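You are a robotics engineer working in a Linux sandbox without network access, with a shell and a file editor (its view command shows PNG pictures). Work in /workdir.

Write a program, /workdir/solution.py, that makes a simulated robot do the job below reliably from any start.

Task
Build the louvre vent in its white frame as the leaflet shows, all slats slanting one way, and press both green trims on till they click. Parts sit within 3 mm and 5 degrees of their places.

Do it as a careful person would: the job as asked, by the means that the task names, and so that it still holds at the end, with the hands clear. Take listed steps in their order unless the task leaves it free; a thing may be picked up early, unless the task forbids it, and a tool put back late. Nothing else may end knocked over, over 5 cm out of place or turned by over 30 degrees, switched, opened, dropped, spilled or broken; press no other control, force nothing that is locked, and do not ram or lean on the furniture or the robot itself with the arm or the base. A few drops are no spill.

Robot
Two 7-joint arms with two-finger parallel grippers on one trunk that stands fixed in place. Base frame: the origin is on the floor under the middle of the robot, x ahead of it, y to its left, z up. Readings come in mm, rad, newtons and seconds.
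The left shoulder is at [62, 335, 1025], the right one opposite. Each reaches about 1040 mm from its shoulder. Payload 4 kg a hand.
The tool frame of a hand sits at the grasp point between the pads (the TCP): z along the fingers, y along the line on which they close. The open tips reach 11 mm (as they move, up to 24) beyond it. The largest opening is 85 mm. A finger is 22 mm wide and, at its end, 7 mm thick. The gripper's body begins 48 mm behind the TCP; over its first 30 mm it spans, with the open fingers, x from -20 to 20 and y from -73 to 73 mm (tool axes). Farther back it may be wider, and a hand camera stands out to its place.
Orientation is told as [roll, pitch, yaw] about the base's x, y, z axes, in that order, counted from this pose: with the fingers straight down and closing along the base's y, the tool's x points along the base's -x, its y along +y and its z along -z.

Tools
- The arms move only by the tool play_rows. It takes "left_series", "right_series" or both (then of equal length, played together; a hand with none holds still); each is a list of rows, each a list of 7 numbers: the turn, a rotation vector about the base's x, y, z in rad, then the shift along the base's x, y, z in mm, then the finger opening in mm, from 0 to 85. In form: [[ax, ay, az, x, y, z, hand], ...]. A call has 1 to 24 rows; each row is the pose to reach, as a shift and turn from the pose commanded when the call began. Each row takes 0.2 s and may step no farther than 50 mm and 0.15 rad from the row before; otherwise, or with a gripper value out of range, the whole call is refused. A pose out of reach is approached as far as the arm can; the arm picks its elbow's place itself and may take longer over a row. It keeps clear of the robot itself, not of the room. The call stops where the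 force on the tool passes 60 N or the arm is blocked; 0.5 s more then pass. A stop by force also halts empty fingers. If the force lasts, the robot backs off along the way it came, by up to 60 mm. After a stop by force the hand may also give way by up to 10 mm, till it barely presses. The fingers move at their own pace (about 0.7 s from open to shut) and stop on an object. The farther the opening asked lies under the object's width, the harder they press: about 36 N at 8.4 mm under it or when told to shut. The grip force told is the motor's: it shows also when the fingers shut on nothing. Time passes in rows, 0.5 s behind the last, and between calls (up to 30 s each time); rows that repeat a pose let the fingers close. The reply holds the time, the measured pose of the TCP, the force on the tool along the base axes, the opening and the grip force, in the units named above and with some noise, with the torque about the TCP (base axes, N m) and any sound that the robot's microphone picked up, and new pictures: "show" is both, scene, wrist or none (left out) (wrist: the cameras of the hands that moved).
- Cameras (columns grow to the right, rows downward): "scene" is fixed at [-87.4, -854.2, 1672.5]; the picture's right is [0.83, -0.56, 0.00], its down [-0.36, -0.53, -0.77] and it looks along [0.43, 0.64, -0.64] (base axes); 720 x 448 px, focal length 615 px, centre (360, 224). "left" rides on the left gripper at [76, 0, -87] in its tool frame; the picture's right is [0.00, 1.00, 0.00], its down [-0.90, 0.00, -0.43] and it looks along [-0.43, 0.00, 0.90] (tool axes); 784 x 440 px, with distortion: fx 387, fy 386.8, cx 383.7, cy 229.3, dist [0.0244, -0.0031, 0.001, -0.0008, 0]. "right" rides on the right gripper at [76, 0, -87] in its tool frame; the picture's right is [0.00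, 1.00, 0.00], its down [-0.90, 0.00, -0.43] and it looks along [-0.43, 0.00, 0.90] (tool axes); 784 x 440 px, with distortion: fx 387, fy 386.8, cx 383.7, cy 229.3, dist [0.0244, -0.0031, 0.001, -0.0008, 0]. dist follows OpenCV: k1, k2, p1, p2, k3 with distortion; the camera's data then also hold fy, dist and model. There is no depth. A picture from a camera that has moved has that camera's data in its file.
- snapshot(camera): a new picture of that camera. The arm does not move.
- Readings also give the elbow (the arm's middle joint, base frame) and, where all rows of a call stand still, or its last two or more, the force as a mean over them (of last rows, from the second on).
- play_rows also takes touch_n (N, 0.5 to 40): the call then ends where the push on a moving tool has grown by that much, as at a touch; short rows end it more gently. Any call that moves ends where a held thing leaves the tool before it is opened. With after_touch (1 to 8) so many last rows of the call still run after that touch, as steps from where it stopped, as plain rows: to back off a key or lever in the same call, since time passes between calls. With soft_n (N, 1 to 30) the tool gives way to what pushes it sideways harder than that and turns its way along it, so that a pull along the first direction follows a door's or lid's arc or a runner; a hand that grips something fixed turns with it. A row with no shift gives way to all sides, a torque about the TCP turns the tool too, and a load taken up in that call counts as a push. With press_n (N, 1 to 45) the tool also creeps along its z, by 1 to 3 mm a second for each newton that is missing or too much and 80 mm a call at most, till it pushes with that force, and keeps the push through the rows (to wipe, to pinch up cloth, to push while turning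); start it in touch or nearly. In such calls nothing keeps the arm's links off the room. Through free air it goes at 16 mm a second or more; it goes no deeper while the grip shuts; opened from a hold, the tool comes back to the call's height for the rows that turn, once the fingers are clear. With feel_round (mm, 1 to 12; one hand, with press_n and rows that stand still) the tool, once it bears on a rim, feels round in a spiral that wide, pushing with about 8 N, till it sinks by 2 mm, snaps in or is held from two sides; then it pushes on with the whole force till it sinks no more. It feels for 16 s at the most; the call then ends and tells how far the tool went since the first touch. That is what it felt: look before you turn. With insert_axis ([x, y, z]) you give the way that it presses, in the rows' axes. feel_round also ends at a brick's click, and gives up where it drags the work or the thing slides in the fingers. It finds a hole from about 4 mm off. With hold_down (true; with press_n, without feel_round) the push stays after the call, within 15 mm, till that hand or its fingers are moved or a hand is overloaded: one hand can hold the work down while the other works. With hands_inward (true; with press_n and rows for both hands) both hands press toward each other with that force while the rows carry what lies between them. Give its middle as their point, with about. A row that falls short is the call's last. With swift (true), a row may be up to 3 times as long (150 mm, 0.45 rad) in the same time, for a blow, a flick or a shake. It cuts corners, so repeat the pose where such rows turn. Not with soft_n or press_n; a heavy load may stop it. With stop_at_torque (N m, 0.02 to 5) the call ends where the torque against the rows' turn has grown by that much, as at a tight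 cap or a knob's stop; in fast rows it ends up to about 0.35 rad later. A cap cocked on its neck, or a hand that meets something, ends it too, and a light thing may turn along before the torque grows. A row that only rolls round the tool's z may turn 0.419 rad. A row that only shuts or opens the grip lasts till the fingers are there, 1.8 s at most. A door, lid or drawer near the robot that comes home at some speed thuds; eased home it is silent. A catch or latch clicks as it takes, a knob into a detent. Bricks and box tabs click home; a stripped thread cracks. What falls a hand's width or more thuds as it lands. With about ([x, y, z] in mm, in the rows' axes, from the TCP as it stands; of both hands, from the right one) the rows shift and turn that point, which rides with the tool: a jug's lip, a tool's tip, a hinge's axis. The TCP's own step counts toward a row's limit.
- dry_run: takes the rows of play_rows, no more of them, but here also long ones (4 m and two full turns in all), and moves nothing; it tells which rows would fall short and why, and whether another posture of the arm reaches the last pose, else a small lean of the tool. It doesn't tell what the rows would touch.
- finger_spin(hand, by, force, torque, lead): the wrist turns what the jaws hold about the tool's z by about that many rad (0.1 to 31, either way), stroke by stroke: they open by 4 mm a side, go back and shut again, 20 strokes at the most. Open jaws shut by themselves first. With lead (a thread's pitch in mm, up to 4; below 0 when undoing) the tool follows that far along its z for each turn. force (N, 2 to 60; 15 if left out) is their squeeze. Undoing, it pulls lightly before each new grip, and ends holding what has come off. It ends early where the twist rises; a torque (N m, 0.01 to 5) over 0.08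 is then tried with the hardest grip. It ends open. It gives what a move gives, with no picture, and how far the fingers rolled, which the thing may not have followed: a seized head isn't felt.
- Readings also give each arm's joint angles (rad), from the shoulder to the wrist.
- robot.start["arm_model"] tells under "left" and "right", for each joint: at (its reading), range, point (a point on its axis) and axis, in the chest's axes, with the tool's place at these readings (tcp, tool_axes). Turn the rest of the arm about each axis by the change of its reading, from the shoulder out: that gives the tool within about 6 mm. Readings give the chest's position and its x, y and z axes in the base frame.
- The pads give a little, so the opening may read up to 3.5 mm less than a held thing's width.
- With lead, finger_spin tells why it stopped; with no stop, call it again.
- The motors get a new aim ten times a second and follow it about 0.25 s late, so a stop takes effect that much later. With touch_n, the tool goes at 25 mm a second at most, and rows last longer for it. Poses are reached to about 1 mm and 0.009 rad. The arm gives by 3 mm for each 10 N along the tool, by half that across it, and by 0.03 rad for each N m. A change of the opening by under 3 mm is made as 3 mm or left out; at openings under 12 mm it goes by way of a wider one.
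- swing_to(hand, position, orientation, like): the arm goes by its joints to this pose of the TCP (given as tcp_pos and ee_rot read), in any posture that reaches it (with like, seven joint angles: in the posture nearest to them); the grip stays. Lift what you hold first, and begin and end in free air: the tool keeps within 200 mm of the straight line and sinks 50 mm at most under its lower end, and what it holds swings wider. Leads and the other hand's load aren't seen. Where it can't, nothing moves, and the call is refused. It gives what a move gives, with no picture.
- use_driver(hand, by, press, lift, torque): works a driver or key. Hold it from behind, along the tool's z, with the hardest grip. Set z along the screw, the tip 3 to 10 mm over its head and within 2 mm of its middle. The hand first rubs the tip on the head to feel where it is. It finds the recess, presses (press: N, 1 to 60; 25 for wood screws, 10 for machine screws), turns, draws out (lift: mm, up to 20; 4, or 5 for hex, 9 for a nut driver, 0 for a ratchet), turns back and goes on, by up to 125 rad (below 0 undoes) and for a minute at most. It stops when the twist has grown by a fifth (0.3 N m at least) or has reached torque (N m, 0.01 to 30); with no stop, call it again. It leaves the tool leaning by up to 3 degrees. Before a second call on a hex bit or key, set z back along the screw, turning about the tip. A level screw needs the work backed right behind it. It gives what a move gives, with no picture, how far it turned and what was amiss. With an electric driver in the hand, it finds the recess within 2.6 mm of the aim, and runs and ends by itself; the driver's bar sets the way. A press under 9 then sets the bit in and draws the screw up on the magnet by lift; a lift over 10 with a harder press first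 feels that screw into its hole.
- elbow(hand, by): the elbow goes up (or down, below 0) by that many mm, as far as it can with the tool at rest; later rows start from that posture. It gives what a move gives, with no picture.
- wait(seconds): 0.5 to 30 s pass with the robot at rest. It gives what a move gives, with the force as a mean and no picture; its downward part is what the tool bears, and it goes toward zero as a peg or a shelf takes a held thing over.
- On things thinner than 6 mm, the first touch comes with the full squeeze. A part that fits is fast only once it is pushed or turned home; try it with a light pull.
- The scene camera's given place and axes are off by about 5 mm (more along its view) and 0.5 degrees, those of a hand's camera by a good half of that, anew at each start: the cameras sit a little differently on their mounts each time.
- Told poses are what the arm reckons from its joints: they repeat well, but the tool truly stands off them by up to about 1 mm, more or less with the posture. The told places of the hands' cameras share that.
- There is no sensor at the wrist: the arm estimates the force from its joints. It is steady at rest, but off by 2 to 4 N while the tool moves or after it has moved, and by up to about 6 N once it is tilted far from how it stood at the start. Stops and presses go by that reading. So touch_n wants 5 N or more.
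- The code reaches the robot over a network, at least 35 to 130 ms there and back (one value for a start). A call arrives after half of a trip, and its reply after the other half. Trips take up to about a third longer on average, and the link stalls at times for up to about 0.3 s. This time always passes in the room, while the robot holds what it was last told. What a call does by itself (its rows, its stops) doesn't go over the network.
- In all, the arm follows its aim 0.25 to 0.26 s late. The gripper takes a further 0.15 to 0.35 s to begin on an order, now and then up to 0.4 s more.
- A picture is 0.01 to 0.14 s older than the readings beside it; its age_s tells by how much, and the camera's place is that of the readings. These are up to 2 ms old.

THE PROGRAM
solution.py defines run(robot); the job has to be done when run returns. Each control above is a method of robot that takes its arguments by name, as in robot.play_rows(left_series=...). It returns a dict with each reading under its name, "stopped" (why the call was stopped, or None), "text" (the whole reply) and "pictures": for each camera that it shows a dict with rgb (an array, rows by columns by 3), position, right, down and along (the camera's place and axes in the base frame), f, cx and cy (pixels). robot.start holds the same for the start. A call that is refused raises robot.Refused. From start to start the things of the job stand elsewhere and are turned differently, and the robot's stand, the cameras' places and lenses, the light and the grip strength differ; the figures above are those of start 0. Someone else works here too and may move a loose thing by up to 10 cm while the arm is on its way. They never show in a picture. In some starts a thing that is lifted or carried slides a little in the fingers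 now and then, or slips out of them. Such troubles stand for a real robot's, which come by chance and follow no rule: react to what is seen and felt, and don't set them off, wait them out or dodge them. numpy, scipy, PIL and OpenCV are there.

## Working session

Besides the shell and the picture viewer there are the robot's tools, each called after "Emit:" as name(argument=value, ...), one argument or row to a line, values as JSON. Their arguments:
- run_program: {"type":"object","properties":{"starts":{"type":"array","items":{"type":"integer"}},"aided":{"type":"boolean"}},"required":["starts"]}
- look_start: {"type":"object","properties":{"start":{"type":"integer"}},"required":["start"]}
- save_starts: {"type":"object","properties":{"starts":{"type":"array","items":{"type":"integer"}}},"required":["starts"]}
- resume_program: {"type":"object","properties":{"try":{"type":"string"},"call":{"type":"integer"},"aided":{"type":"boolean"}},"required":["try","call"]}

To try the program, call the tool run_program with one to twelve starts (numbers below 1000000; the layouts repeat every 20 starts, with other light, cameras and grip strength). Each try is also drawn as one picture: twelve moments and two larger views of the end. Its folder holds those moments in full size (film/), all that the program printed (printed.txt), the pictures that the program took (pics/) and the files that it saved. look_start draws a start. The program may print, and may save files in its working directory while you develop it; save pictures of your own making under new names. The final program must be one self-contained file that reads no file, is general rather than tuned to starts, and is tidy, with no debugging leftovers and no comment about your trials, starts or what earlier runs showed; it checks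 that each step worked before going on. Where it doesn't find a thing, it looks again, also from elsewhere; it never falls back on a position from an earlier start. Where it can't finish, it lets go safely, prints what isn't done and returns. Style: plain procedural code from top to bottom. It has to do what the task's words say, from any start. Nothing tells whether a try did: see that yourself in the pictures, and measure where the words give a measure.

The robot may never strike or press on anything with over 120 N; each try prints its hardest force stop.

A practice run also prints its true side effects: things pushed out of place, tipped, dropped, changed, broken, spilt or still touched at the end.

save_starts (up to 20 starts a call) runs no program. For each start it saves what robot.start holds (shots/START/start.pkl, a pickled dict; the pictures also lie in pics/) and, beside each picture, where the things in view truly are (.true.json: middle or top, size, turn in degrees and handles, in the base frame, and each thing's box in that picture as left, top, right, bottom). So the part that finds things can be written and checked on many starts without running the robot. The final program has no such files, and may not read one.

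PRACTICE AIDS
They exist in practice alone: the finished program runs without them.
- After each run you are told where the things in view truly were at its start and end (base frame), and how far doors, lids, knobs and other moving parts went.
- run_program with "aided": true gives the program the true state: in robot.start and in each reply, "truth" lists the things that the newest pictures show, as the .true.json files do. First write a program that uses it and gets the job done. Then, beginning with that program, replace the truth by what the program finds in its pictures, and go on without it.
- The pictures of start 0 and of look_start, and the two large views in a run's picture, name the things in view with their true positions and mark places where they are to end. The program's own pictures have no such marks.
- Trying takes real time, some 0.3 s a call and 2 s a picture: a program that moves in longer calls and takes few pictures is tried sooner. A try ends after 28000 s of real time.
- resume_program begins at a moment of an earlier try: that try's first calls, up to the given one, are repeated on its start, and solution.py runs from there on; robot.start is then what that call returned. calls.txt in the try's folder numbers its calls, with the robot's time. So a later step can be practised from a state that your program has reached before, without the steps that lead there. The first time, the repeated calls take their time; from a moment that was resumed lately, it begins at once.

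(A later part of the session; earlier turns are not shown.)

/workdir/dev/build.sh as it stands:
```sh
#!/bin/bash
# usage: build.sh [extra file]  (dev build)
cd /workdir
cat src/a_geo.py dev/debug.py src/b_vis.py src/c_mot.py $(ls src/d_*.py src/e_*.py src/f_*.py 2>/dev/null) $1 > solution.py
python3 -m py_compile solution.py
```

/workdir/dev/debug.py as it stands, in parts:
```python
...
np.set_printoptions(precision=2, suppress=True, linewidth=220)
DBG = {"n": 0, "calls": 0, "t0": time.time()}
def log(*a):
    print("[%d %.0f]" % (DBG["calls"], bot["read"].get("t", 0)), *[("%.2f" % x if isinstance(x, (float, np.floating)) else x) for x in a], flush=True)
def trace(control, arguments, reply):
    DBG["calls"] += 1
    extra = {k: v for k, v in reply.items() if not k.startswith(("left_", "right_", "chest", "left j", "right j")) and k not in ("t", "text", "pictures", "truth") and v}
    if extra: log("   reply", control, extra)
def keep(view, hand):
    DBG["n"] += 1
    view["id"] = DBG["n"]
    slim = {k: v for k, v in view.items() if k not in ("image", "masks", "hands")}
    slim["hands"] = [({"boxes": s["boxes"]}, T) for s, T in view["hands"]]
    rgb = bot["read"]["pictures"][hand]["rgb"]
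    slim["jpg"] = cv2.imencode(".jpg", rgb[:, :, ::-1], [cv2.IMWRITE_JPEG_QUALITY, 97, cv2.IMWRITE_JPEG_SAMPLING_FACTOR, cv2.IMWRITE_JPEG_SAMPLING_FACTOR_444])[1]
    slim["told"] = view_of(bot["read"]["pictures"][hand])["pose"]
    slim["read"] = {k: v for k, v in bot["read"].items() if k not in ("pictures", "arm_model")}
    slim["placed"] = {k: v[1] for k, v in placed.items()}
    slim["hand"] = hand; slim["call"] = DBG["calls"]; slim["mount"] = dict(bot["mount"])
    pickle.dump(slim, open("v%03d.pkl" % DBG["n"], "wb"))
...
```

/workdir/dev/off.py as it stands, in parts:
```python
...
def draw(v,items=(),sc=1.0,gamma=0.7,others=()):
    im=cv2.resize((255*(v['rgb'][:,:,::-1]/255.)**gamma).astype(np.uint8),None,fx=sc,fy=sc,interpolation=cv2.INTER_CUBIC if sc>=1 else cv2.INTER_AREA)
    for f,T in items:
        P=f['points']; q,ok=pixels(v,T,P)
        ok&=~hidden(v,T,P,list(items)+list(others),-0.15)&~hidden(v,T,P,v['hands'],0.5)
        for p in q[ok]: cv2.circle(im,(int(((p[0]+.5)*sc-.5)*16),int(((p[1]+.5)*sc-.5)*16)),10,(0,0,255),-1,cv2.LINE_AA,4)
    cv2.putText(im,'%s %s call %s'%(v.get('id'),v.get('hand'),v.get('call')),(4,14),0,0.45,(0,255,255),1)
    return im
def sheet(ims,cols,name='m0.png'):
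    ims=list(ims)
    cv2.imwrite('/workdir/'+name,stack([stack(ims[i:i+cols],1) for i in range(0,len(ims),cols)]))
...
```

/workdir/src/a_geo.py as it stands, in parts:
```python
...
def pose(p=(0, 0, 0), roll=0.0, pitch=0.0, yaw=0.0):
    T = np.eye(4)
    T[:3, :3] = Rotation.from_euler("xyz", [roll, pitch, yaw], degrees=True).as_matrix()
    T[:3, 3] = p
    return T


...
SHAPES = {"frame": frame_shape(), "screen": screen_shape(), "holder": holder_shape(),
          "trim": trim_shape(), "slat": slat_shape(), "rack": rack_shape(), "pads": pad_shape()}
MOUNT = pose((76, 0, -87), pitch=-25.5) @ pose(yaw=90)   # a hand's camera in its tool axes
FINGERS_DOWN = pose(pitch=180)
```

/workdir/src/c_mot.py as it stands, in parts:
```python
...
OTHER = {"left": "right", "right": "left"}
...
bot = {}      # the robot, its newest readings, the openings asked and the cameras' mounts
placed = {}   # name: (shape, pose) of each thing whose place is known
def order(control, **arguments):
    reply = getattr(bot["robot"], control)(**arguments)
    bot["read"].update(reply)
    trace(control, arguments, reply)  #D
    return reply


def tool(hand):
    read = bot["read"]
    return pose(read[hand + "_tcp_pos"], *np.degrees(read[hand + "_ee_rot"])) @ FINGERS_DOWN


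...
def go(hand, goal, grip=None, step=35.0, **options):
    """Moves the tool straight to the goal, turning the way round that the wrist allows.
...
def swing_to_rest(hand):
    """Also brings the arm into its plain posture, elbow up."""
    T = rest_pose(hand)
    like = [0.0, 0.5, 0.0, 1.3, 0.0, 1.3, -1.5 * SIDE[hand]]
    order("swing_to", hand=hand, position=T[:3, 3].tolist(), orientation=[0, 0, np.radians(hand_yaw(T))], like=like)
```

Emit:
run_program(
  starts=[0],
)

```text
start 0: the program ran to its end; ended at 168 s after 87 calls; force stops 0; side effects: none; picture: runs/007_start0/film.png
truly, at the start (base frame, mm): insect screen middle [484.0, 321.0, 749.0], turned 13.0 degrees; slat holder middle [345.0, 2.0, 762.0], turned -86.0 degrees; slat holder middle [421.0, 49.0, 762.0], turned -94.0 degrees; louvre slat middle [399.0, -282.0, 769.0], turned 0.0 degrees; louvre slat middle [433.0, -282.0, 769.0], turned 0.0 degrees; louvre slat middle [467.0, -282.0, 769.0], turned 0.0 degrees; louvre slat middle [501.0, -282.0, 769.0], turned 0.0 degrees; louvre slat middle [535.0, -282.0, 769.0], turned 0.0 degrees; louvre slat middle [569.0, -282.0, 769.0], turned 0.0 degrees; louvre slat middle [603.0, -282.0, 769.0], turned 0.0 degrees; louvre slat middle [637.0, -282.0, 769.0], turned 0.0 degrees; cover trim middle [518.0, 222.0, 746.0], turned 0.0 degrees; cover trim middle [493.0, -177.0, 746.0], turned 0.0 degrees; louvre frame middle [558.0, 20.0, 775.0], turned -90.0 degrees; louvre leaflet middle [843.0, 24.0, 873.0], turned -80.0 degrees
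truly, at the end (base frame, mm): insect screen middle [558.0, 19.0, 752.0], turned 90.0 degrees; slat holder middle [503.0, 20.0, 765.0], turned -90.0 degrees; slat holder middle [613.0, 20.0, 765.0], turned -90.0 degrees; louvre slat middle [399.0, -282.0, 769.0], turned 0.0 degrees; louvre slat middle [433.0, -282.0, 769.0], turned 0.0 degrees; louvre slat middle [467.0, -282.0, 769.0], turned 0.0 degrees; louvre slat middle [501.0, -282.0, 769.0], turned 0.0 degrees; louvre slat middle [535.0, -282.0, 769.0], turned 0.0 degrees; louvre slat middle [569.0, -282.0, 769.0], turned 0.0 degrees; louvre slat middle [603.0, -282.0, 769.0], turned 0.0 degrees; louvre slat middle [637.0, -282.0, 769.0], turned 0.0 degrees; cover trim middle [518.0, 222.0, 746.0], turned 0.0 degrees; cover trim middle [493.0, -177.0, 746.0], turned 0.0 degrees
9 0.02]
[55 111]   inspect holder 0.85 [ 0.42 -0.31  0.13 -0.   -0.51  0.36] [0.12 0.07 0.08 0.07 0.17 0.03]
[55 111] STEP holder near
[55 111]   plan holder loose 0 3.08 left yaw 93.75 90.09 [-0.  -0.  58.3] clear 102.25
[60 124]     refine holder 0.94 0.97 [-213.26  -17.58    0.9    -0.02   -0.35    3.72] [0.23 0.13 0.22]
[60 124]     refine holder 0.92 0.97 [-212.86  -24.4     0.9     0.49    0.02 -176.28] [0.22 0.14 0.24]
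[60 124]   near look holder loose 0 0.94 [-0.27  0.11  1.62 -0.01 -0.01  0.06]
[62 126]   at grip [-0.19 -0.17 -0.15 -0.07  0.09  0.41]
[63 128]   gap 12.00 35.90 [0.0, -0.7, 0.7]
[64 130]   gap 12.00
[68 136]     anchor 20 0.54 [ 1.33  0.23  0.14  0.01  0.03 -0.08] [0.76 1.53 1.37 0.29 0.3  0.28]
[69 137]     anchor 21 0.82 [-0.13 -0.46  0.39 -0.08 -0.15  0.05] [0.12 0.19 0.18 0.04 0.11 0.03]
[69 137]   measure holder 0.29 [-0.28 -0.19 -0.17  0.1   0.57 -0.1 ] [0.13 0.08 0.09 0.07 0.17 0.05]
[70 139]     settle [-0.11  0.19 -0.3  -0.07  0.49 -0.06]
[71 140]     settle [ 0.19  0.38  0.41  0.1  -0.02 -0.06]
[72 141]     settle [ 0.18 -0.61  0.41 -0.24 -0.25 -0.06]
[73 142]     settle [-0.21 -0.21 -0.5   0.22 -0.02 -0.06]
[75 144]     anchor 22 0.69 [-0.39  0.   -0.66  0.02 -0.02  0.03] [0.2  2.   1.93 0.3  0.3  0.06]
[76 144]     anchor 23 0.83 [-0.16 -0.38  0.45 -0.07 -0.1   0.07] [0.13 0.19 0.19 0.05 0.12 0.03]
[76 144]   measure holder 0.51 [-0.29  0.97 -0.27  0.59  1.08 -0.42] [0.11 0.13 0.14 0.08 0.15 0.03]
[76 144]   before [-0.34 -0.14 37.2  -0.02  0.22 -0.06] [1.2, -0.7, -0.8]
[77 148]    reply play_rows {'stopped': "stopped in row 10 (left hand): the force on the tool changed by as much as was asked; the commanded pose now lies on the row's line, as far along as the tool got", 'stopped in row 10 (left hand)': "the force on the tool changed by as much as was asked; the commanded pose now lies on the row's line, as far along as the tool got"}
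[77 148]   after [-0.03  0.08  0.8   0.09 -0.18  0.05] [0.0, -1.5, 2.2]
[80 152]     anchor 24 0.96 [-0.25 -0.05  0.42  0.04  0.02  0.06] [0.18 1.51 1.21 0.29 0.29 0.04]
[81 153]     anchor 25 0.89 [-0.16 -0.4   0.46 -0.08 -0.06  0.07] [0.09 0.18 0.16 0.04 0.1  0.03]
[81 153]   inspect holder 0.74 [ 0.29  0.07  0.26 -0.06 -0.06 -0.35] [0.12 0.1  0.12 0.07 0.16 0.03]
[81 153] STEP slat 1
[81 153]   plan slat loose 0 1.98 right yaw 90.00 180.09 [-0.   -0.   49.65] clear 8.00
[83 156]     refine slat 0.33 0.00 [-181.6  -292.28    9.47    0.04    0.76    0.35] [0.12 0.55 0.85]
Not done: slat 1
```

```bash
cd /workdir && cut -c1-170 runs/007_start0/printed.txt | head -100; ls -la --time-style=full-iso runs/007_start0 | awk '{print $7,$9}' | sort | sed -n '2p;$p'; python3 dev/off.py f 007 1.0 6 8 20 22
```

```text
[3 18] mount left [ 2.54  2.14 -1.31  0.    0.12  0.24] 0.86
[4 19] mount right [ 1.62  2.34 -0.6  -0.01  0.2   0.13] 0.88
[4 19]     refine frame 0.84 0.98 [558.56  20.78 739.32   0.14  -0.04  -0.22] [0.07 0.4  0.13]
[10 32]     refine frame 0.83 0.98 [-0.01 -0.58  0.12 -0.1  -0.24  0.3 ] [0.05 0.05 0.09]
[10 32]     anchor 1 0.88 [ 0.56  0.91  0.36  0.1  -0.03 -0.06] [0.14 0.53 0.59 0.21 0.15 0.07]
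[10 32]     anchor 2 0.92 [-0.72 -0.11  0.25  0.03 -0.05  0.01] [0.13 0.47 0.53 0.2  0.14 0.06]
[10 32]     anchor 3 0.95 [ 0.01  0.69  1.09  0.23 -0.06  0.03] [0.08 0.1  0.18 0.05 0.11 0.03]
[10 32]     anchor 4 0.96 [-0.51 -0.56  0.87 -0.11 -0.09 -0.02] [0.08 0.1  0.18 0.05 0.11 0.03]
[10 32]     refine screen 0.96 0.98 [-73.68 300.95   0.42  -0.26  -0.32 -77.46] [0.16 0.19 0.4 ]
[10 32]     refine trim 0.77 0.97 [-39.79 201.83   0.16  -0.16  -0.13 -90.01] [0.07 0.12 0.09]
[10 32]     refine trim 0.87 0.99 [ -64.93 -197.34   -0.01    0.09    0.01  -89.96] [0.05 0.12 0.09]
[10 32]     refine holder 0.84 0.99 [-212.98  -17.67   -0.71   -0.     -0.35    3.66] [0.09 0.09 0.1 ]
[10 32]     refine holder 0.38 0.99 [-212.44  -23.93   -0.53    0.6     0.38 -176.48] [0.11 0.15 0.12]
[10 32]     refine holder 0.85 0.99 [-137.14   28.84   -0.3     0.01    0.09   -3.87] [0.06 0.07 0.08]
[10 32]     refine holder 0.66 0.99 [-137.56   22.26   -0.09    0.23   -0.12  176.11] [0.07 0.09 0.09]
[10 32] frame [558.54  20.2  739.44] 0.09
[10 32] screen loose 0 [484.4  321.04 739.86] -77.37
[10 32] trim loose 0 [518.44 221.98 739.6 ] -89.92
[10 32] trim loose 1 [ 493.91 -177.24  739.44] -89.87
[10 32] holder loose 0 [345.59   2.2  738.73] 3.75
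[10 32] holder loose 1 [421.36  48.83 739.14] -3.78
[10 32] rack [ 504.54 -277.8   739.44] 0.00
[10 32] slat loose 0 [ 385.54 -277.8   747.44] 0.00
[10 32] slat loose 1 [ 419.54 -277.8   747.44] 0.00
[10 32] slat loose 2 [ 453.54 -277.8   747.44] 0.00
[10 32] slat loose 3 [ 487.54 -277.8   747.44] 0.00
[10 32] slat loose 4 [ 521.54 -277.8   747.44] 0.00
[10 32] slat loose 5 [ 555.54 -277.8   747.44] 0.00
[10 32] slat loose 6 [ 589.54 -277.8   747.44] 0.00
[10 32] slat loose 7 [ 623.54 -277.8   747.44] 0.00
[10 32] STEP screen
[10 32]   plan screen loose 0 2.17 left yaw 192.63 -89.91 [ 0.   0.  29.3] clear 54.23
[13 47]     refine screen 0.73 0.97 [-73.71 301.33   1.22   0.06  -0.18 -77.5 ] [0.03 0.47 0.19]
[13 47]   near look screen loose 0 0.73 [-0.37  0.04  0.8   0.15  0.28 -0.04]
[15 50]   at grip [-0.41  0.57  0.06 -0.13  0.25  0.01]
[16 52]   gap 12.00 35.80 [0.6, -0.6, 2.2]
[17 54]   gap 12.00
[21 61]     anchor 6 1.00 [-0.42 -0.    1.34  0.06 -0.06  0.01] [0.07 2.   0.1  0.11 0.29 0.05]
[22 62]     anchor 7 0.94 [-0.38 -0.62  0.95  0.06 -0.13 -0.  ] [0.06 0.18 0.17 0.08 0.1  0.02]
[22 62]   measure screen 0.79 [ 0.91  0.59 -0.77 -0.07  0.16  0.12] [0.03 0.36 0.11 0.12 0.09 0.03]
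[23 64]     settle [-0.47 -0.48 -0.26 -0.01 -0.08  0.03]
[24 65]     settle [ 0.62  0.12  0.56  0.11 -0.08  0.03]
[25 66]     settle [-0.07 -0.48 -0.05 -0.18  0.32  0.03]
[26 67]     settle [-0.58  0.82  0.45  0.11 -0.08  0.03]
[28 69]     anchor 8 1.00 [-0.33 -0.    1.03  0.08 -0.13 -0.  ] [0.05 2.   0.09 0.1  0.29 0.06]
[29 70]     anchor 9 0.91 [-0.45 -0.43  0.91  0.08 -0.12 -0.01] [0.07 0.19 0.2  0.09 0.11 0.03]
[29 70]   measure screen 0.79 [-0.16 -3.    0.5  -0.03  0.15  0.  ] [0.03 0.34 0.13 0.14 0.1  0.03]
[29 70]   before [ 0.23  0.02 36.45  0.08 -0.11  0.03] [-0.8, -0.2, -0.6]
[30 73]   after [ 0.47 -1.04  0.45 -0.03  0.01  0.14] [-0.1, 1.6, 4.0]
[33 77]     anchor 10 1.00 [-0.49 -0.    1.18  0.1  -0.1  -0.02] [0.05 2.   0.09 0.11 0.29 0.05]
[34 78]     anchor 11 0.93 [-0.35 -0.35  1.07  0.06 -0.09 -0.02] [0.08 0.17 0.16 0.07 0.11 0.03]
[34 78]   inspect screen 0.47 [ 0.27 -0.44 -0.4   0.16  0.13  0.03] [0.03 0.77 0.17 0.2  0.12 0.03]
[34 78] STEP holder far
[34 78]   plan holder loose 1 2.17 left yaw 266.22 -89.91 [ 0.   0.  58.3] clear 41.07
[38 84]     refine holder 0.98 0.97 [-137.4    28.68    0.76    0.08   -0.27   -3.84] [0.16 0.15 0.26]
[38 84]     refine holder 0.93 0.97 [-138.06   21.85    0.71   -0.04   -0.13  176.17] [0.21 0.16 0.25]
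[38 84]   near look holder loose 1 0.98 [-0.25 -0.17  1.06  0.08 -0.35  0.03]
[40 87]   at grip [-0.59  0.31 -0.    0.09 -0.2  -0.13]
[41 88]   gap 12.00 35.60 [-0.5, -0.5, 0.0]
[42 90]   gap 12.00
[46 98]     anchor 13 0.92 [-0.13  0.36  1.27 -0.1  -0.01  0.13] [0.23 0.79 0.38 0.15 0.27 0.09]
[47 99]     anchor 14 0.91 [-0.71 -0.17  0.47 -0.05 -0.05  0.03] [0.1  0.18 0.17 0.04 0.1  0.03]
[47 99]   measure holder 0.34 [ 0.61 -0.63 -0.4  -0.23  0.03  0.33] [0.11 0.12 0.1  0.09 0.15 0.03]
[48 102]     settle [ 0.09 -0.16 -0.24  0.03 -0.03 -0.12]
[49 102]     anchor 15 0.96 [-0.31 -0.    1.3   0.05 -0.08  0.04] [0.18 2.   0.31 0.12 0.29 0.09]
[50 103]     anchor 16 0.92 [-0.71 -0.24  0.48 -0.07 -0.06  0.03] [0.11 0.18 0.19 0.05 0.11 0.03]
[50 103]   measure holder 0.41 [ 0.68  0.08 -0.32  0.   -0.05  0.41] [0.12 0.1  0.08 0.08 0.17 0.03]
[50 103]   before [ 0.09 -0.06 36.86  0.03 -0.03 -0.12] [-0.8, -1.6, -0.4]
[51 106]   after [ 0.05 -0.19  0.66  0.2  -0.09  0.17] [-2.6, -0.1, 4.1]
[54 110]     anchor 17 0.95 [ 0.06  0.15  0.99  0.12 -0.07  0.07] [0.15 0.85 0.28 0.09 0.28 0.04]
[55 111]     anchor 18 0.89 [-0.32 -0.45  0.77 -0.09 -0.13  0.09] [0.08 0.16 0.15 0.04 0.09 0.02]
[55 111]   inspect holder 0.85 [ 0.42 -0.31  0.13 -0.   -0.51  0.36] [0.12 0.07 0.08 0.07 0.17 0.03]
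[55 111] STEP holder near
[55 111]   plan holder loose 0 3.08 left yaw 93.75 90.09 [-0.  -0.  58.3] clear 102.25
[60 124]     refine holder 0.94 0.97 [-213.26  -17.58    0.9    -0.02   -0.35    3.72] [0.23 0.13 0.22]
[60 124]     refine holder 0.92 0.97 [-212.86  -24.4     0.9     0.49    0.02 -176.28] [0.22 0.14 0.24]
[60 124]   near look holder loose 0 0.94 [-0.27  0.11  1.62 -0.01 -0.01  0.06]
[62 126]   at grip [-0.19 -0.17 -0.15 -0.07  0.09  0.41]
[63 128]   gap 12.00 35.90 [0.0, -0.7, 0.7]
[64 130]   gap 12.00
[68 136]     anchor 20 0.54 [ 1.33  0.23  0.14  0.01  0.03 -0.08] [0.76 1.53 1.37 0.29 0.3  0.28]
[69 137]     anchor 21 0.82 [-0.13 -0.46  0.39 -0.08 -0.15  0.05] [0.12 0.19 0.18 0.04 0.11 0.03]
[69 137]   measure holder 0.29 [-0.28 -0.19 -0.17  0.1   0.57 -0.1 ] [0.13 0.08 0.09 0.07 0.17 0.05]
[70 139]     settle [-0.11  0.19 -0.3  -0.07  0.49 -0.06]
[71 140]     settle [ 0.19  0.38  0.41  0.1  -0.02 -0.06]
[72 141]     settle [ 0.18 -0.61  0.41 -0.24 -0.25 -0.06]
[73 142]     settle [-0.21 -0.21 -0.5   0.22 -0.02 -0.06]
[75 144]     anchor 22 0.69 [-0.39  0.   -0.66  0.02 -0.02  0.03] [0.2  2.   1.93 0.3  0.3  0.06]
[76 144]     anchor 23 0.83 [-0.16 -0.38  0.45 -0.07 -0.1   0.07] [0.13 0.19 0.19 0.05 0.12 0.03]
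[76 144]   measure holder 0.51 [-0.29  0.97 -0.27  0.59  1.08 -0.42] [0.11 0.13 0.14 0.08 0.15 0.03]
[76 144]   before [-0.34 -0.14 37.2  -0.02  0.22 -0.06] [1.2, -0.7, -0.8]
[77 148]    reply play_rows {'stopped': "stopped in row 10 (left hand): the force on the tool changed by as much as was asked; the commanded pose now lies on the row's li
[77 148]   after [-0.03  0.08  0.8   0.09 -0.18  0.05] [0.0, -1.5, 2.2]
[80 152]     anchor 24 0.96 [-0.25 -0.05  0.42  0.04  0.02  0.06] [0.18 1.51 1.21 0.29 0.29 0.04]
[81 153]     anchor 25 0.89 [-0.16 -0.4   0.46 -0.08 -0.06  0.07] [0.09 0.18 0.16 0.04 0.1  0.03]
[81 153]   inspect holder 0.74 [ 0.29  0.07  0.26 -0.06 -0.06 -0.35] [0.12 0.1  0.12 0.07 0.16 0.03]
[81 153] STEP slat 1
[81 153]   plan slat loose 0 1.98 right yaw 90.00 180.09 [-0.   -0.   49.65] clear 8.00
[83 156]     refine slat 0.33 0.00 [-181.6  -292.28    9.47    0.04    0.76    0.35] [0.12 0.55 0.85]
Not done: slat 1
00:00:00.000000000 calls.txt
06:58:51.723072736 .Traceback (most recent call last):
    m, n = a.shape[-2:]
    ^^^^
ValueError: not enough values to unpack (expected 2, got 1)

During handling of the above exception, another exception occurred:

Traceback (most recent call last):
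  File "/workdir/dev/off.py", line 32, in <module>
    sc=float(sys.argv[3]); sheet(sum([show_fit(sys.argv[2],int(n),sc) for n in sys.argv[4:]],[]),max(1,int(1600/(784*sc))))
                                      ~~~~~~~~^^^^^^^^^^^^^^^^^^^^^^^
  File "/workdir/dev/off.py", line 29, in show_fit
    ims.append(draw(v,[(SHAPES[f['kind']],f['T']),(SHAPES['frame'],v['placed']['frame'])],sc,others=[(SHAPES[k.split()[0]],T) for k,T in v['placed'].items() if k!='frame']))
               ~~~~^^^^^^^^^^^^^^^^^^^^^^^^^^^^^^^^^^^^^^^^^^^^^^^^^^^^^^^^^^^^^^^^^^^^^^^^^^^^^^^^^^^^^^^^^^^^^^^^^^^^^^^^^^^^^^^^^^^^^^^^^^^^^^^^^^^^^^^^^^^^^^^^^^^^^^^^^
  File "/workdir/dev/off.py", line 15, in draw
    ok&=~hidden(v,T,P,list(items)+list(others),-0.15)&~hidden(v,T,P,v['hands'],0.5)
         ~~~~~~^^^^^^^^^^^^^^^^^^^^^^^^^^^^^^^^^^^^^^
  File "/workdir/src/b_vis.py", line 34, in hidden
    P = put(inv(at) @ T, points)
            ~~~^^^^
numpy.linalg.LinAlgError: 1-dimensional array given. Array must be at least two-dimensional
```

View /workdir/m0.png

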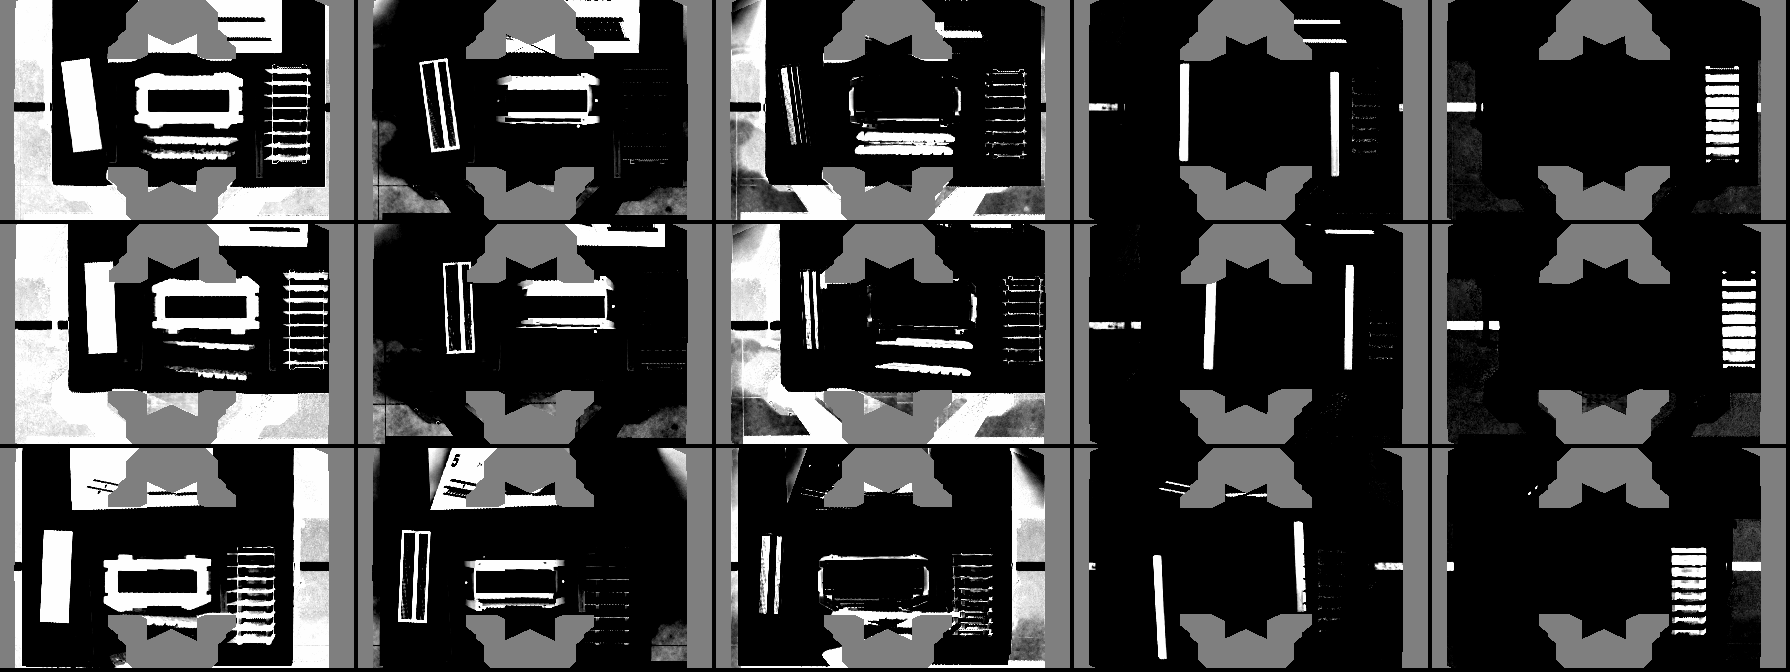

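```bash
cd /workdir && python3 - <<'E'
s=open('dev/debug.py').read()
s=s.replace('{k: v[1] for k, v in placed.items()}','dict(placed)')
s=s.replace('for x in a], flush=True)','for x in a], file=DBG["log"], flush=True)').replace('"t0": time.time()}','"t0": time.time(), "log": open("log.txt", "w")}')
s=s.replace('''    if extra: log("   reply", control, extra)''','''    extra = {k: v for k, v in extra.items() if not k.startswith("stopped in")}
    if extra: log("   reply", control, str(extra).replace("the force on the tool changed by as much as was asked; the commanded pose now lies on the row's line, as far along as the tool got", "TOUCH"))''')
open('dev/debug.py','w').write(s)
E
cat > t.py <<'E'
from dev.off import *
F=pose((558.54,20.2,739.44),yaw=0.09)
ims=[]
for n in (6,8,20,22):
    f=L('%s/f%03d.pkl'%(RD('007'),n))
    for i,P in f['views']:
        v=V('007',i); v['pose']=P
        ims.append(draw(v,[(SHAPES[f['kind']],f['T']),(SHAPES['frame'],F)],1.0))
sheet(ims,2)
E
python3 t.py
```

```text
(no output)
```

View /workdir/m0.png

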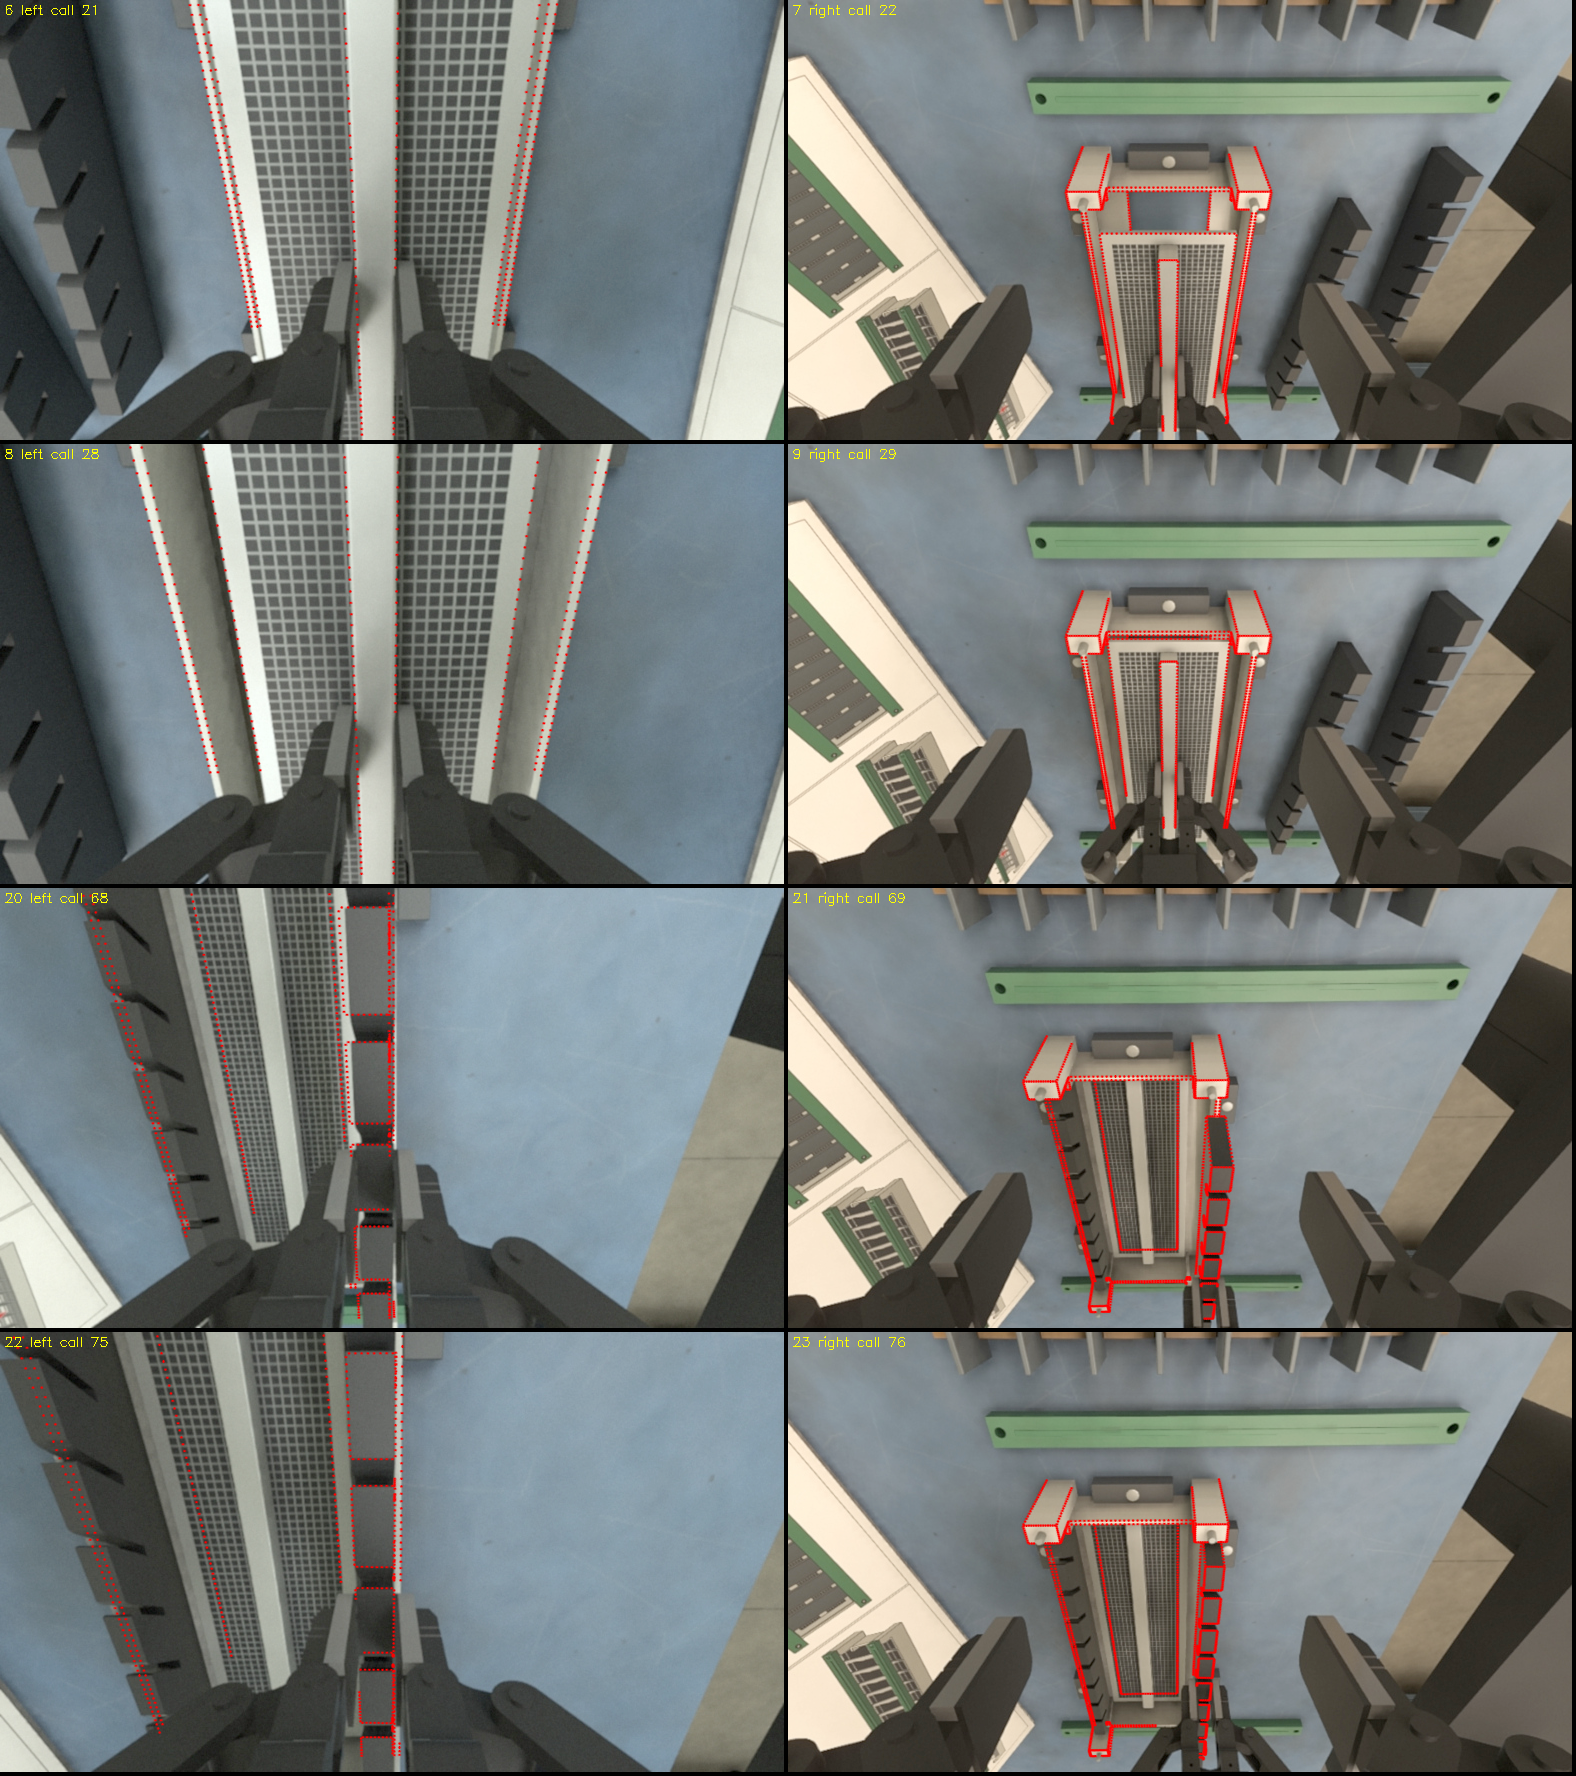

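```bash
cd /workdir && cat > dev/x.py <<'E'
def run(robot):
    bot.update(robot=robot, read=dict(robot.start), grip={hand: 85 for hand in OTHER}, mount={hand: MOUNT for hand in OTHER})
    for hand in OTHER: swing_to_rest(hand)
    hand="right"
    G=pose((558,20,900),roll=32.5)@pose(yaw=180)@FINGERS_DOWN
    go(hand,G)
    base=tool(hand); cmd=np.zeros(3); J0=np.array(bot["read"][hand+"_joint angles"])
    def mv(d,n=1,**k):
        nonlocal cmd
        d=np.array(d,float)
        order("play_rows",**{hand+"_series":[[0,0,0,*d,85]]*n},**k); cmd=cmd+d
        T=tool(hand)
        log(d,n,"err",T[:3,3]-base[:3,3]-cmd, np.degrees(Rotation.from_matrix(T[:3,:3]@base[:3,:3].T).as_rotvec()), bot["read"][hand+"_force"])
    for i in range(3): mv((0,0,0))
    mv((0,0,0),10); mv((0,0,0),10)
    for d in (.3,.3,.3,.3,.3,-.3,-.3,-.3,-.3,-.3,1,1,-1,-1): mv((0,d,0))
    mv((0,0,0),10)
    for d in (.3,.3,.3,.3,-.3,-.3,-.3,-.3): mv((d,0,0))
    for i in range(3):
        mv((0,-5.4,8.4)); mv((0,5.4,-8.4)); mv((0,0,0),3)
    for i in range(5): mv((0,1.08,-1.68))
    for i in range(3): mv((0,1.08,-1.68),touch_n=8)
E
dev/build.sh dev/x.py
```

```text
(no output)
```

Emit:
run_program(
  starts=[0],
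)

```text
start 0: the program ran to its end; ended at 63 s after 48 calls; force stops 0; side effects: none; picture: runs/008_start0/film.png
truly, at the start (base frame, mm): insect screen middle [484.0, 321.0, 749.0], turned 13.0 degrees; slat holder middle [345.0, 2.0, 762.0], turned -86.0 degrees; slat holder middle [421.0, 49.0, 762.0], turned -94.0 degrees; louvre slat middle [399.0, -282.0, 769.0], turned 0.0 degrees; louvre slat middle [433.0, -282.0, 769.0], turned 0.0 degrees; louvre slat middle [467.0, -282.0, 769.0], turned 0.0 degrees; louvre slat middle [501.0, -282.0, 769.0], turned 0.0 degrees; louvre slat middle [535.0, -282.0, 769.0], turned 0.0 degrees; louvre slat middle [569.0, -282.0, 769.0], turned 0.0 degrees; louvre slat middle [603.0, -282.0, 769.0], turned 0.0 degrees; louvre slat middle [637.0, -282.0, 769.0], turned 0.0 degrees; cover trim middle [518.0, 222.0, 746.0], turned 0.0 degrees; cover trim middle [493.0, -177.0, 746.0], turned 0.0 degrees; louvre frame middle [558.0, 20.0, 775.0], turned -90.0 degrees; louvre leaflet middle [843.0, 24.0, 873.0], turned -80.0 degrees
truly, at the end (base frame, mm): insect screen middle [484.0, 321.0, 749.0], turned 13.0 degrees; slat holder middle [345.0, 2.0, 762.0], turned -86.0 degrees; slat holder middle [421.0, 49.0, 762.0], turned -94.0 degrees; louvre slat middle [399.0, -282.0, 769.0], turned 0.0 degrees; louvre slat middle [433.0, -282.0, 769.0], turned 0.0 degrees; louvre slat middle [467.0, -282.0, 769.0], turned 0.0 degrees; louvre slat middle [501.0, -282.0, 769.0], turned 0.0 degrees; louvre slat middle [535.0, -282.0, 769.0], turned 0.0 degrees; louvre slat middle [569.0, -282.0, 769.0], turned 0.0 degrees; louvre slat middle [603.0, -282.0, 769.0], turned 0.0 degrees; louvre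 slat middle [637.0, -282.0, 769.0], turned 0.0 degrees; cover trim middle [518.0, 222.0, 746.0], turned 0.0 degrees; cover trim middle [493.0, -177.0, 746.0], turned 0.0 degrees; louvre frame middle [558.0, 20.0, 775.0], turned -90.0 degrees; louvre leaflet middle [843.0, 24.0, 873.0], turned -80.0 degrees
```

```bash
cd /workdir; cat runs/008_start0/log.txt
```

```text
[4 23] [0. 0. 0.] 1 err [-0.3  0.2  0.5] [0.11 0.   0.  ] [-1.4, 0.6, 1.5]
[5 24] [0. 0. 0.] 1 err [-0.3  0.2  0.5] [0.11 0.   0.  ] [-1.5, 0.7, 1.4]
[6 24] [0. 0. 0.] 1 err [-0.3  0.2  0.4] [0.11 0.   0.  ] [-1.5, 0.7, 1.3]
[7 27] [0. 0. 0.] 10 err [-0.3  0.2  0.4] [0.11 0.   0.  ] [-1.5, 0.7, 1.3]
[8 29] [0. 0. 0.] 10 err [-0.3  0.2  0.4] [0.11 0.   0.  ] [-1.4, 0.6, 1.4]
[9 30] [0.  0.3 0. ] 1 err [0.3 0.8 0.4] [0.11 0.   0.  ] [-2.2, 1.0, 0.5]
[10 31] [0.  0.3 0. ] 1 err [0.3 0.4 0.4] [ 0.11  0.   -0.06] [-2.0, 1.0, 0.5]
[11 32] [0.  0.3 0. ] 1 err [0.3 0.1 0.4] [0.11 0.   0.  ] [-2.0, 0.9, 0.4]
[12 32] [0.  0.3 0. ] 1 err [-0.2  1.3  0.9] [ 0.11 -0.11  0.  ] [-1.4, 1.1, 0.8]
[13 33] [0.  0.3 0. ] 1 err [-0.1  0.8  0.2] [0.11 0.   0.  ] [-0.4, 1.0, 0.7]
[14 34] [ 0.  -0.3  0. ] 1 err [-0.1  1.1  0.3] [ 0.11  0.   -0.06] [-0.6, 1.0, 0.8]
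[15 35] [ 0.  -0.3  0. ] 1 err [-0.1  1.4  0.3] [ 0.11  0.   -0.06] [-0.7, 1.1, 0.8]
[16 36] [ 0.  -0.3  0. ] 1 err [-0.4  0.9  0.3] [ 0.11  0.   -0.06] [-0.3, 1.5, 0.9]
[17 36] [ 0.  -0.3  0. ] 1 err [0.4 0.3 0.2] [ 0.11  0.   -0.06] [-1.8, 0.7, 2.2]
[18 37] [ 0.  -0.3  0. ] 1 err [0.2 0.7 0.1] [ 0.11  0.   -0.06] [-1.6, 0.8, 2.2]
[19 38] [0. 1. 0.] 1 err [-0.7  0.6  0.3] [0.11 0.   0.  ] [-1.8, 0.3, 2.7]
[20 38] [0. 1. 0.] 1 err [-0.2  0.7  0.5] [0.11 0.   0.  ] [-0.2, 0.8, 1.9]
[21 40] [ 0. -1.  0.] 1 err [ 0.2 -0.1 -0.1] [-0.   -0.   -0.11] [-0.1, 0.0, 2.4]
[22 40] [ 0. -1.  0.] 1 err [0.1 1.2 0.2] [ 0.11  0.   -0.11] [-0.3, 0.0, 2.2]
[23 43] [0. 0. 0.] 10 err [0.1 1.2 0.1] [ 0.11  0.   -0.11] [-0.3, 0.0, 2.4]
[24 44] [0.3 0.  0. ] 1 err [-0.2  1.2  0.1] [0.11 0.   0.  ] [-0.2, 0.0, 2.3]
[25 44] [0.3 0.  0. ] 1 err [0.4 0.5 0.4] [ 0.11  0.   -0.11] [-1.9, -0.3, 1.0]
[26 45] [0.3 0.  0. ] 1 err [-0.1  0.7  0.3] [ 0.11  0.   -0.11] [-1.8, -0.1, 1.0]
[27 46] [0.3 0.  0. ] 1 err [-0.4  0.7  0.4] [ 0.11  0.   -0.11] [-1.9, -0.1, 1.1]
[28 47] [-0.3  0.   0. ] 1 err [-0.1  0.7  0.4] [ 0.11  0.   -0.11] [-1.9, -0.1, 1.1]
[29 47] [-0.3  0.   0. ] 1 err [0.2 0.7 0.4] [ 0.11  0.   -0.11] [-1.8, -0.1, 1.1]
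[30 48] [-0.3  0.   0. ] 1 err [0.5 0.7 0.4] [ 0.11  0.   -0.11] [-1.8, -0.1, 1.0]
[31 49] [-0.3  0.   0. ] 1 err [-0.2  1.4  0.3] [0.11 0.   0.  ] [-1.2, -0.1, 1.6]
[32 50] [ 0.  -5.4  8.4] 1 err [0.1 0.5 0.2] [ 0.11 -0.06 -0.11] [-3.1, 1.9, -0.7]
[33 50] [ 0.   5.4 -8.4] 1 err [0.2 0.5 0.5] [0. 0. 0.] [-1.0, 0.9, -0.6]
[34 52] [0. 0. 0.] 3 err [0.1 0.7 0. ] [-0.    0.11 -0.  ] [-1.4, 0.8, 0.9]
[35 52] [ 0.  -5.4  8.4] 1 err [ 0.   0.7 -0.1] [-0.    0.11 -0.  ] [-1.9, 0.4, 0.5]
[36 53] [ 0.   5.4 -8.4] 1 err [0.  1.1 0.5] [-0.    0.11  0.11] [-2.2, 1.4, 0.5]
[37 54] [0. 0. 0.] 3 err [0.  0.8 0.7] [-0.    0.11 -0.  ] [-2.3, 1.4, 0.4]
[38 55] [ 0.  -5.4  8.4] 1 err [0.2 0.7 0.4] [-0.    0.11 -0.  ] [-1.3, 0.1, -0.1]
[39 56] [ 0.   5.4 -8.4] 1 err [-0.2  0.9 -0.3] [-0.    0.23  0.11] [-2.0, 2.9, 2.7]
[40 57] [0. 0. 0.] 3 err [0.  0.6 0.2] [-0.    0.11 -0.  ] [-2.1, 2.9, 2.9]
[41 58] [ 0.    1.08 -1.68] 1 err [-0.2   0.72 -0.02] [-0.    0.11 -0.  ] [-1.6, 1.1, 1.3]
[42 58] [ 0.    1.08 -1.68] 1 err [-0.3   0.94  0.26] [-0.    0.11 -0.  ] [-2.0, 0.1, 0.9]
[43 59] [ 0.    1.08 -1.68] 1 err [ 0.6   0.56 -0.26] [-0.    0.11 -0.  ] [-1.9, 1.7, 1.6]
[44 60] [ 0.    1.08 -1.68] 1 err [0.1  0.98 0.22] [-0.    0.11 -0.  ] [-0.5, 2.6, 2.5]
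[45 61] [ 0.    1.08 -1.68] 1 err [ 0.5  0.7 -0.8] [-0.    0.23 -0.  ] [-2.2, 0.8, 2.0]
[46 62] [ 0.    1.08 -1.68] 1 err [-0.1   1.02  0.28] [-0.    0.11 -0.  ] [-1.4, 0.4, 2.3]
[47 62] [ 0.    1.08 -1.68] 1 err [-0.2   1.44 -0.44] [-0.    0.23 -0.  ] [-4.1, 1.1, 1.5]
[48 63] [ 0.    1.08 -1.68] 1 err [-0.1   0.46  0.64] [-0.    0.11 -0.  ] [-3.5, 1.3, 1.2]
```

```bash
cd /workdir && cat > t.py <<'E'
from dev.off import *
R=pose((518,-282,740))
items=[(SHAPES['rack'],R)]+[(SHAPES['slat'],R@pose((34*(k-3.5),0,8))) for k in range(8)]
v2=V('007',2); v2['pose']=v2['tool']@V('007',26)['mount']['right']
sheet([draw(V('007',26),items,1.0),draw(v2,items,2.0)[:444,400:1184]],2)
E
python3 t.py
```

```text
(no output)
```

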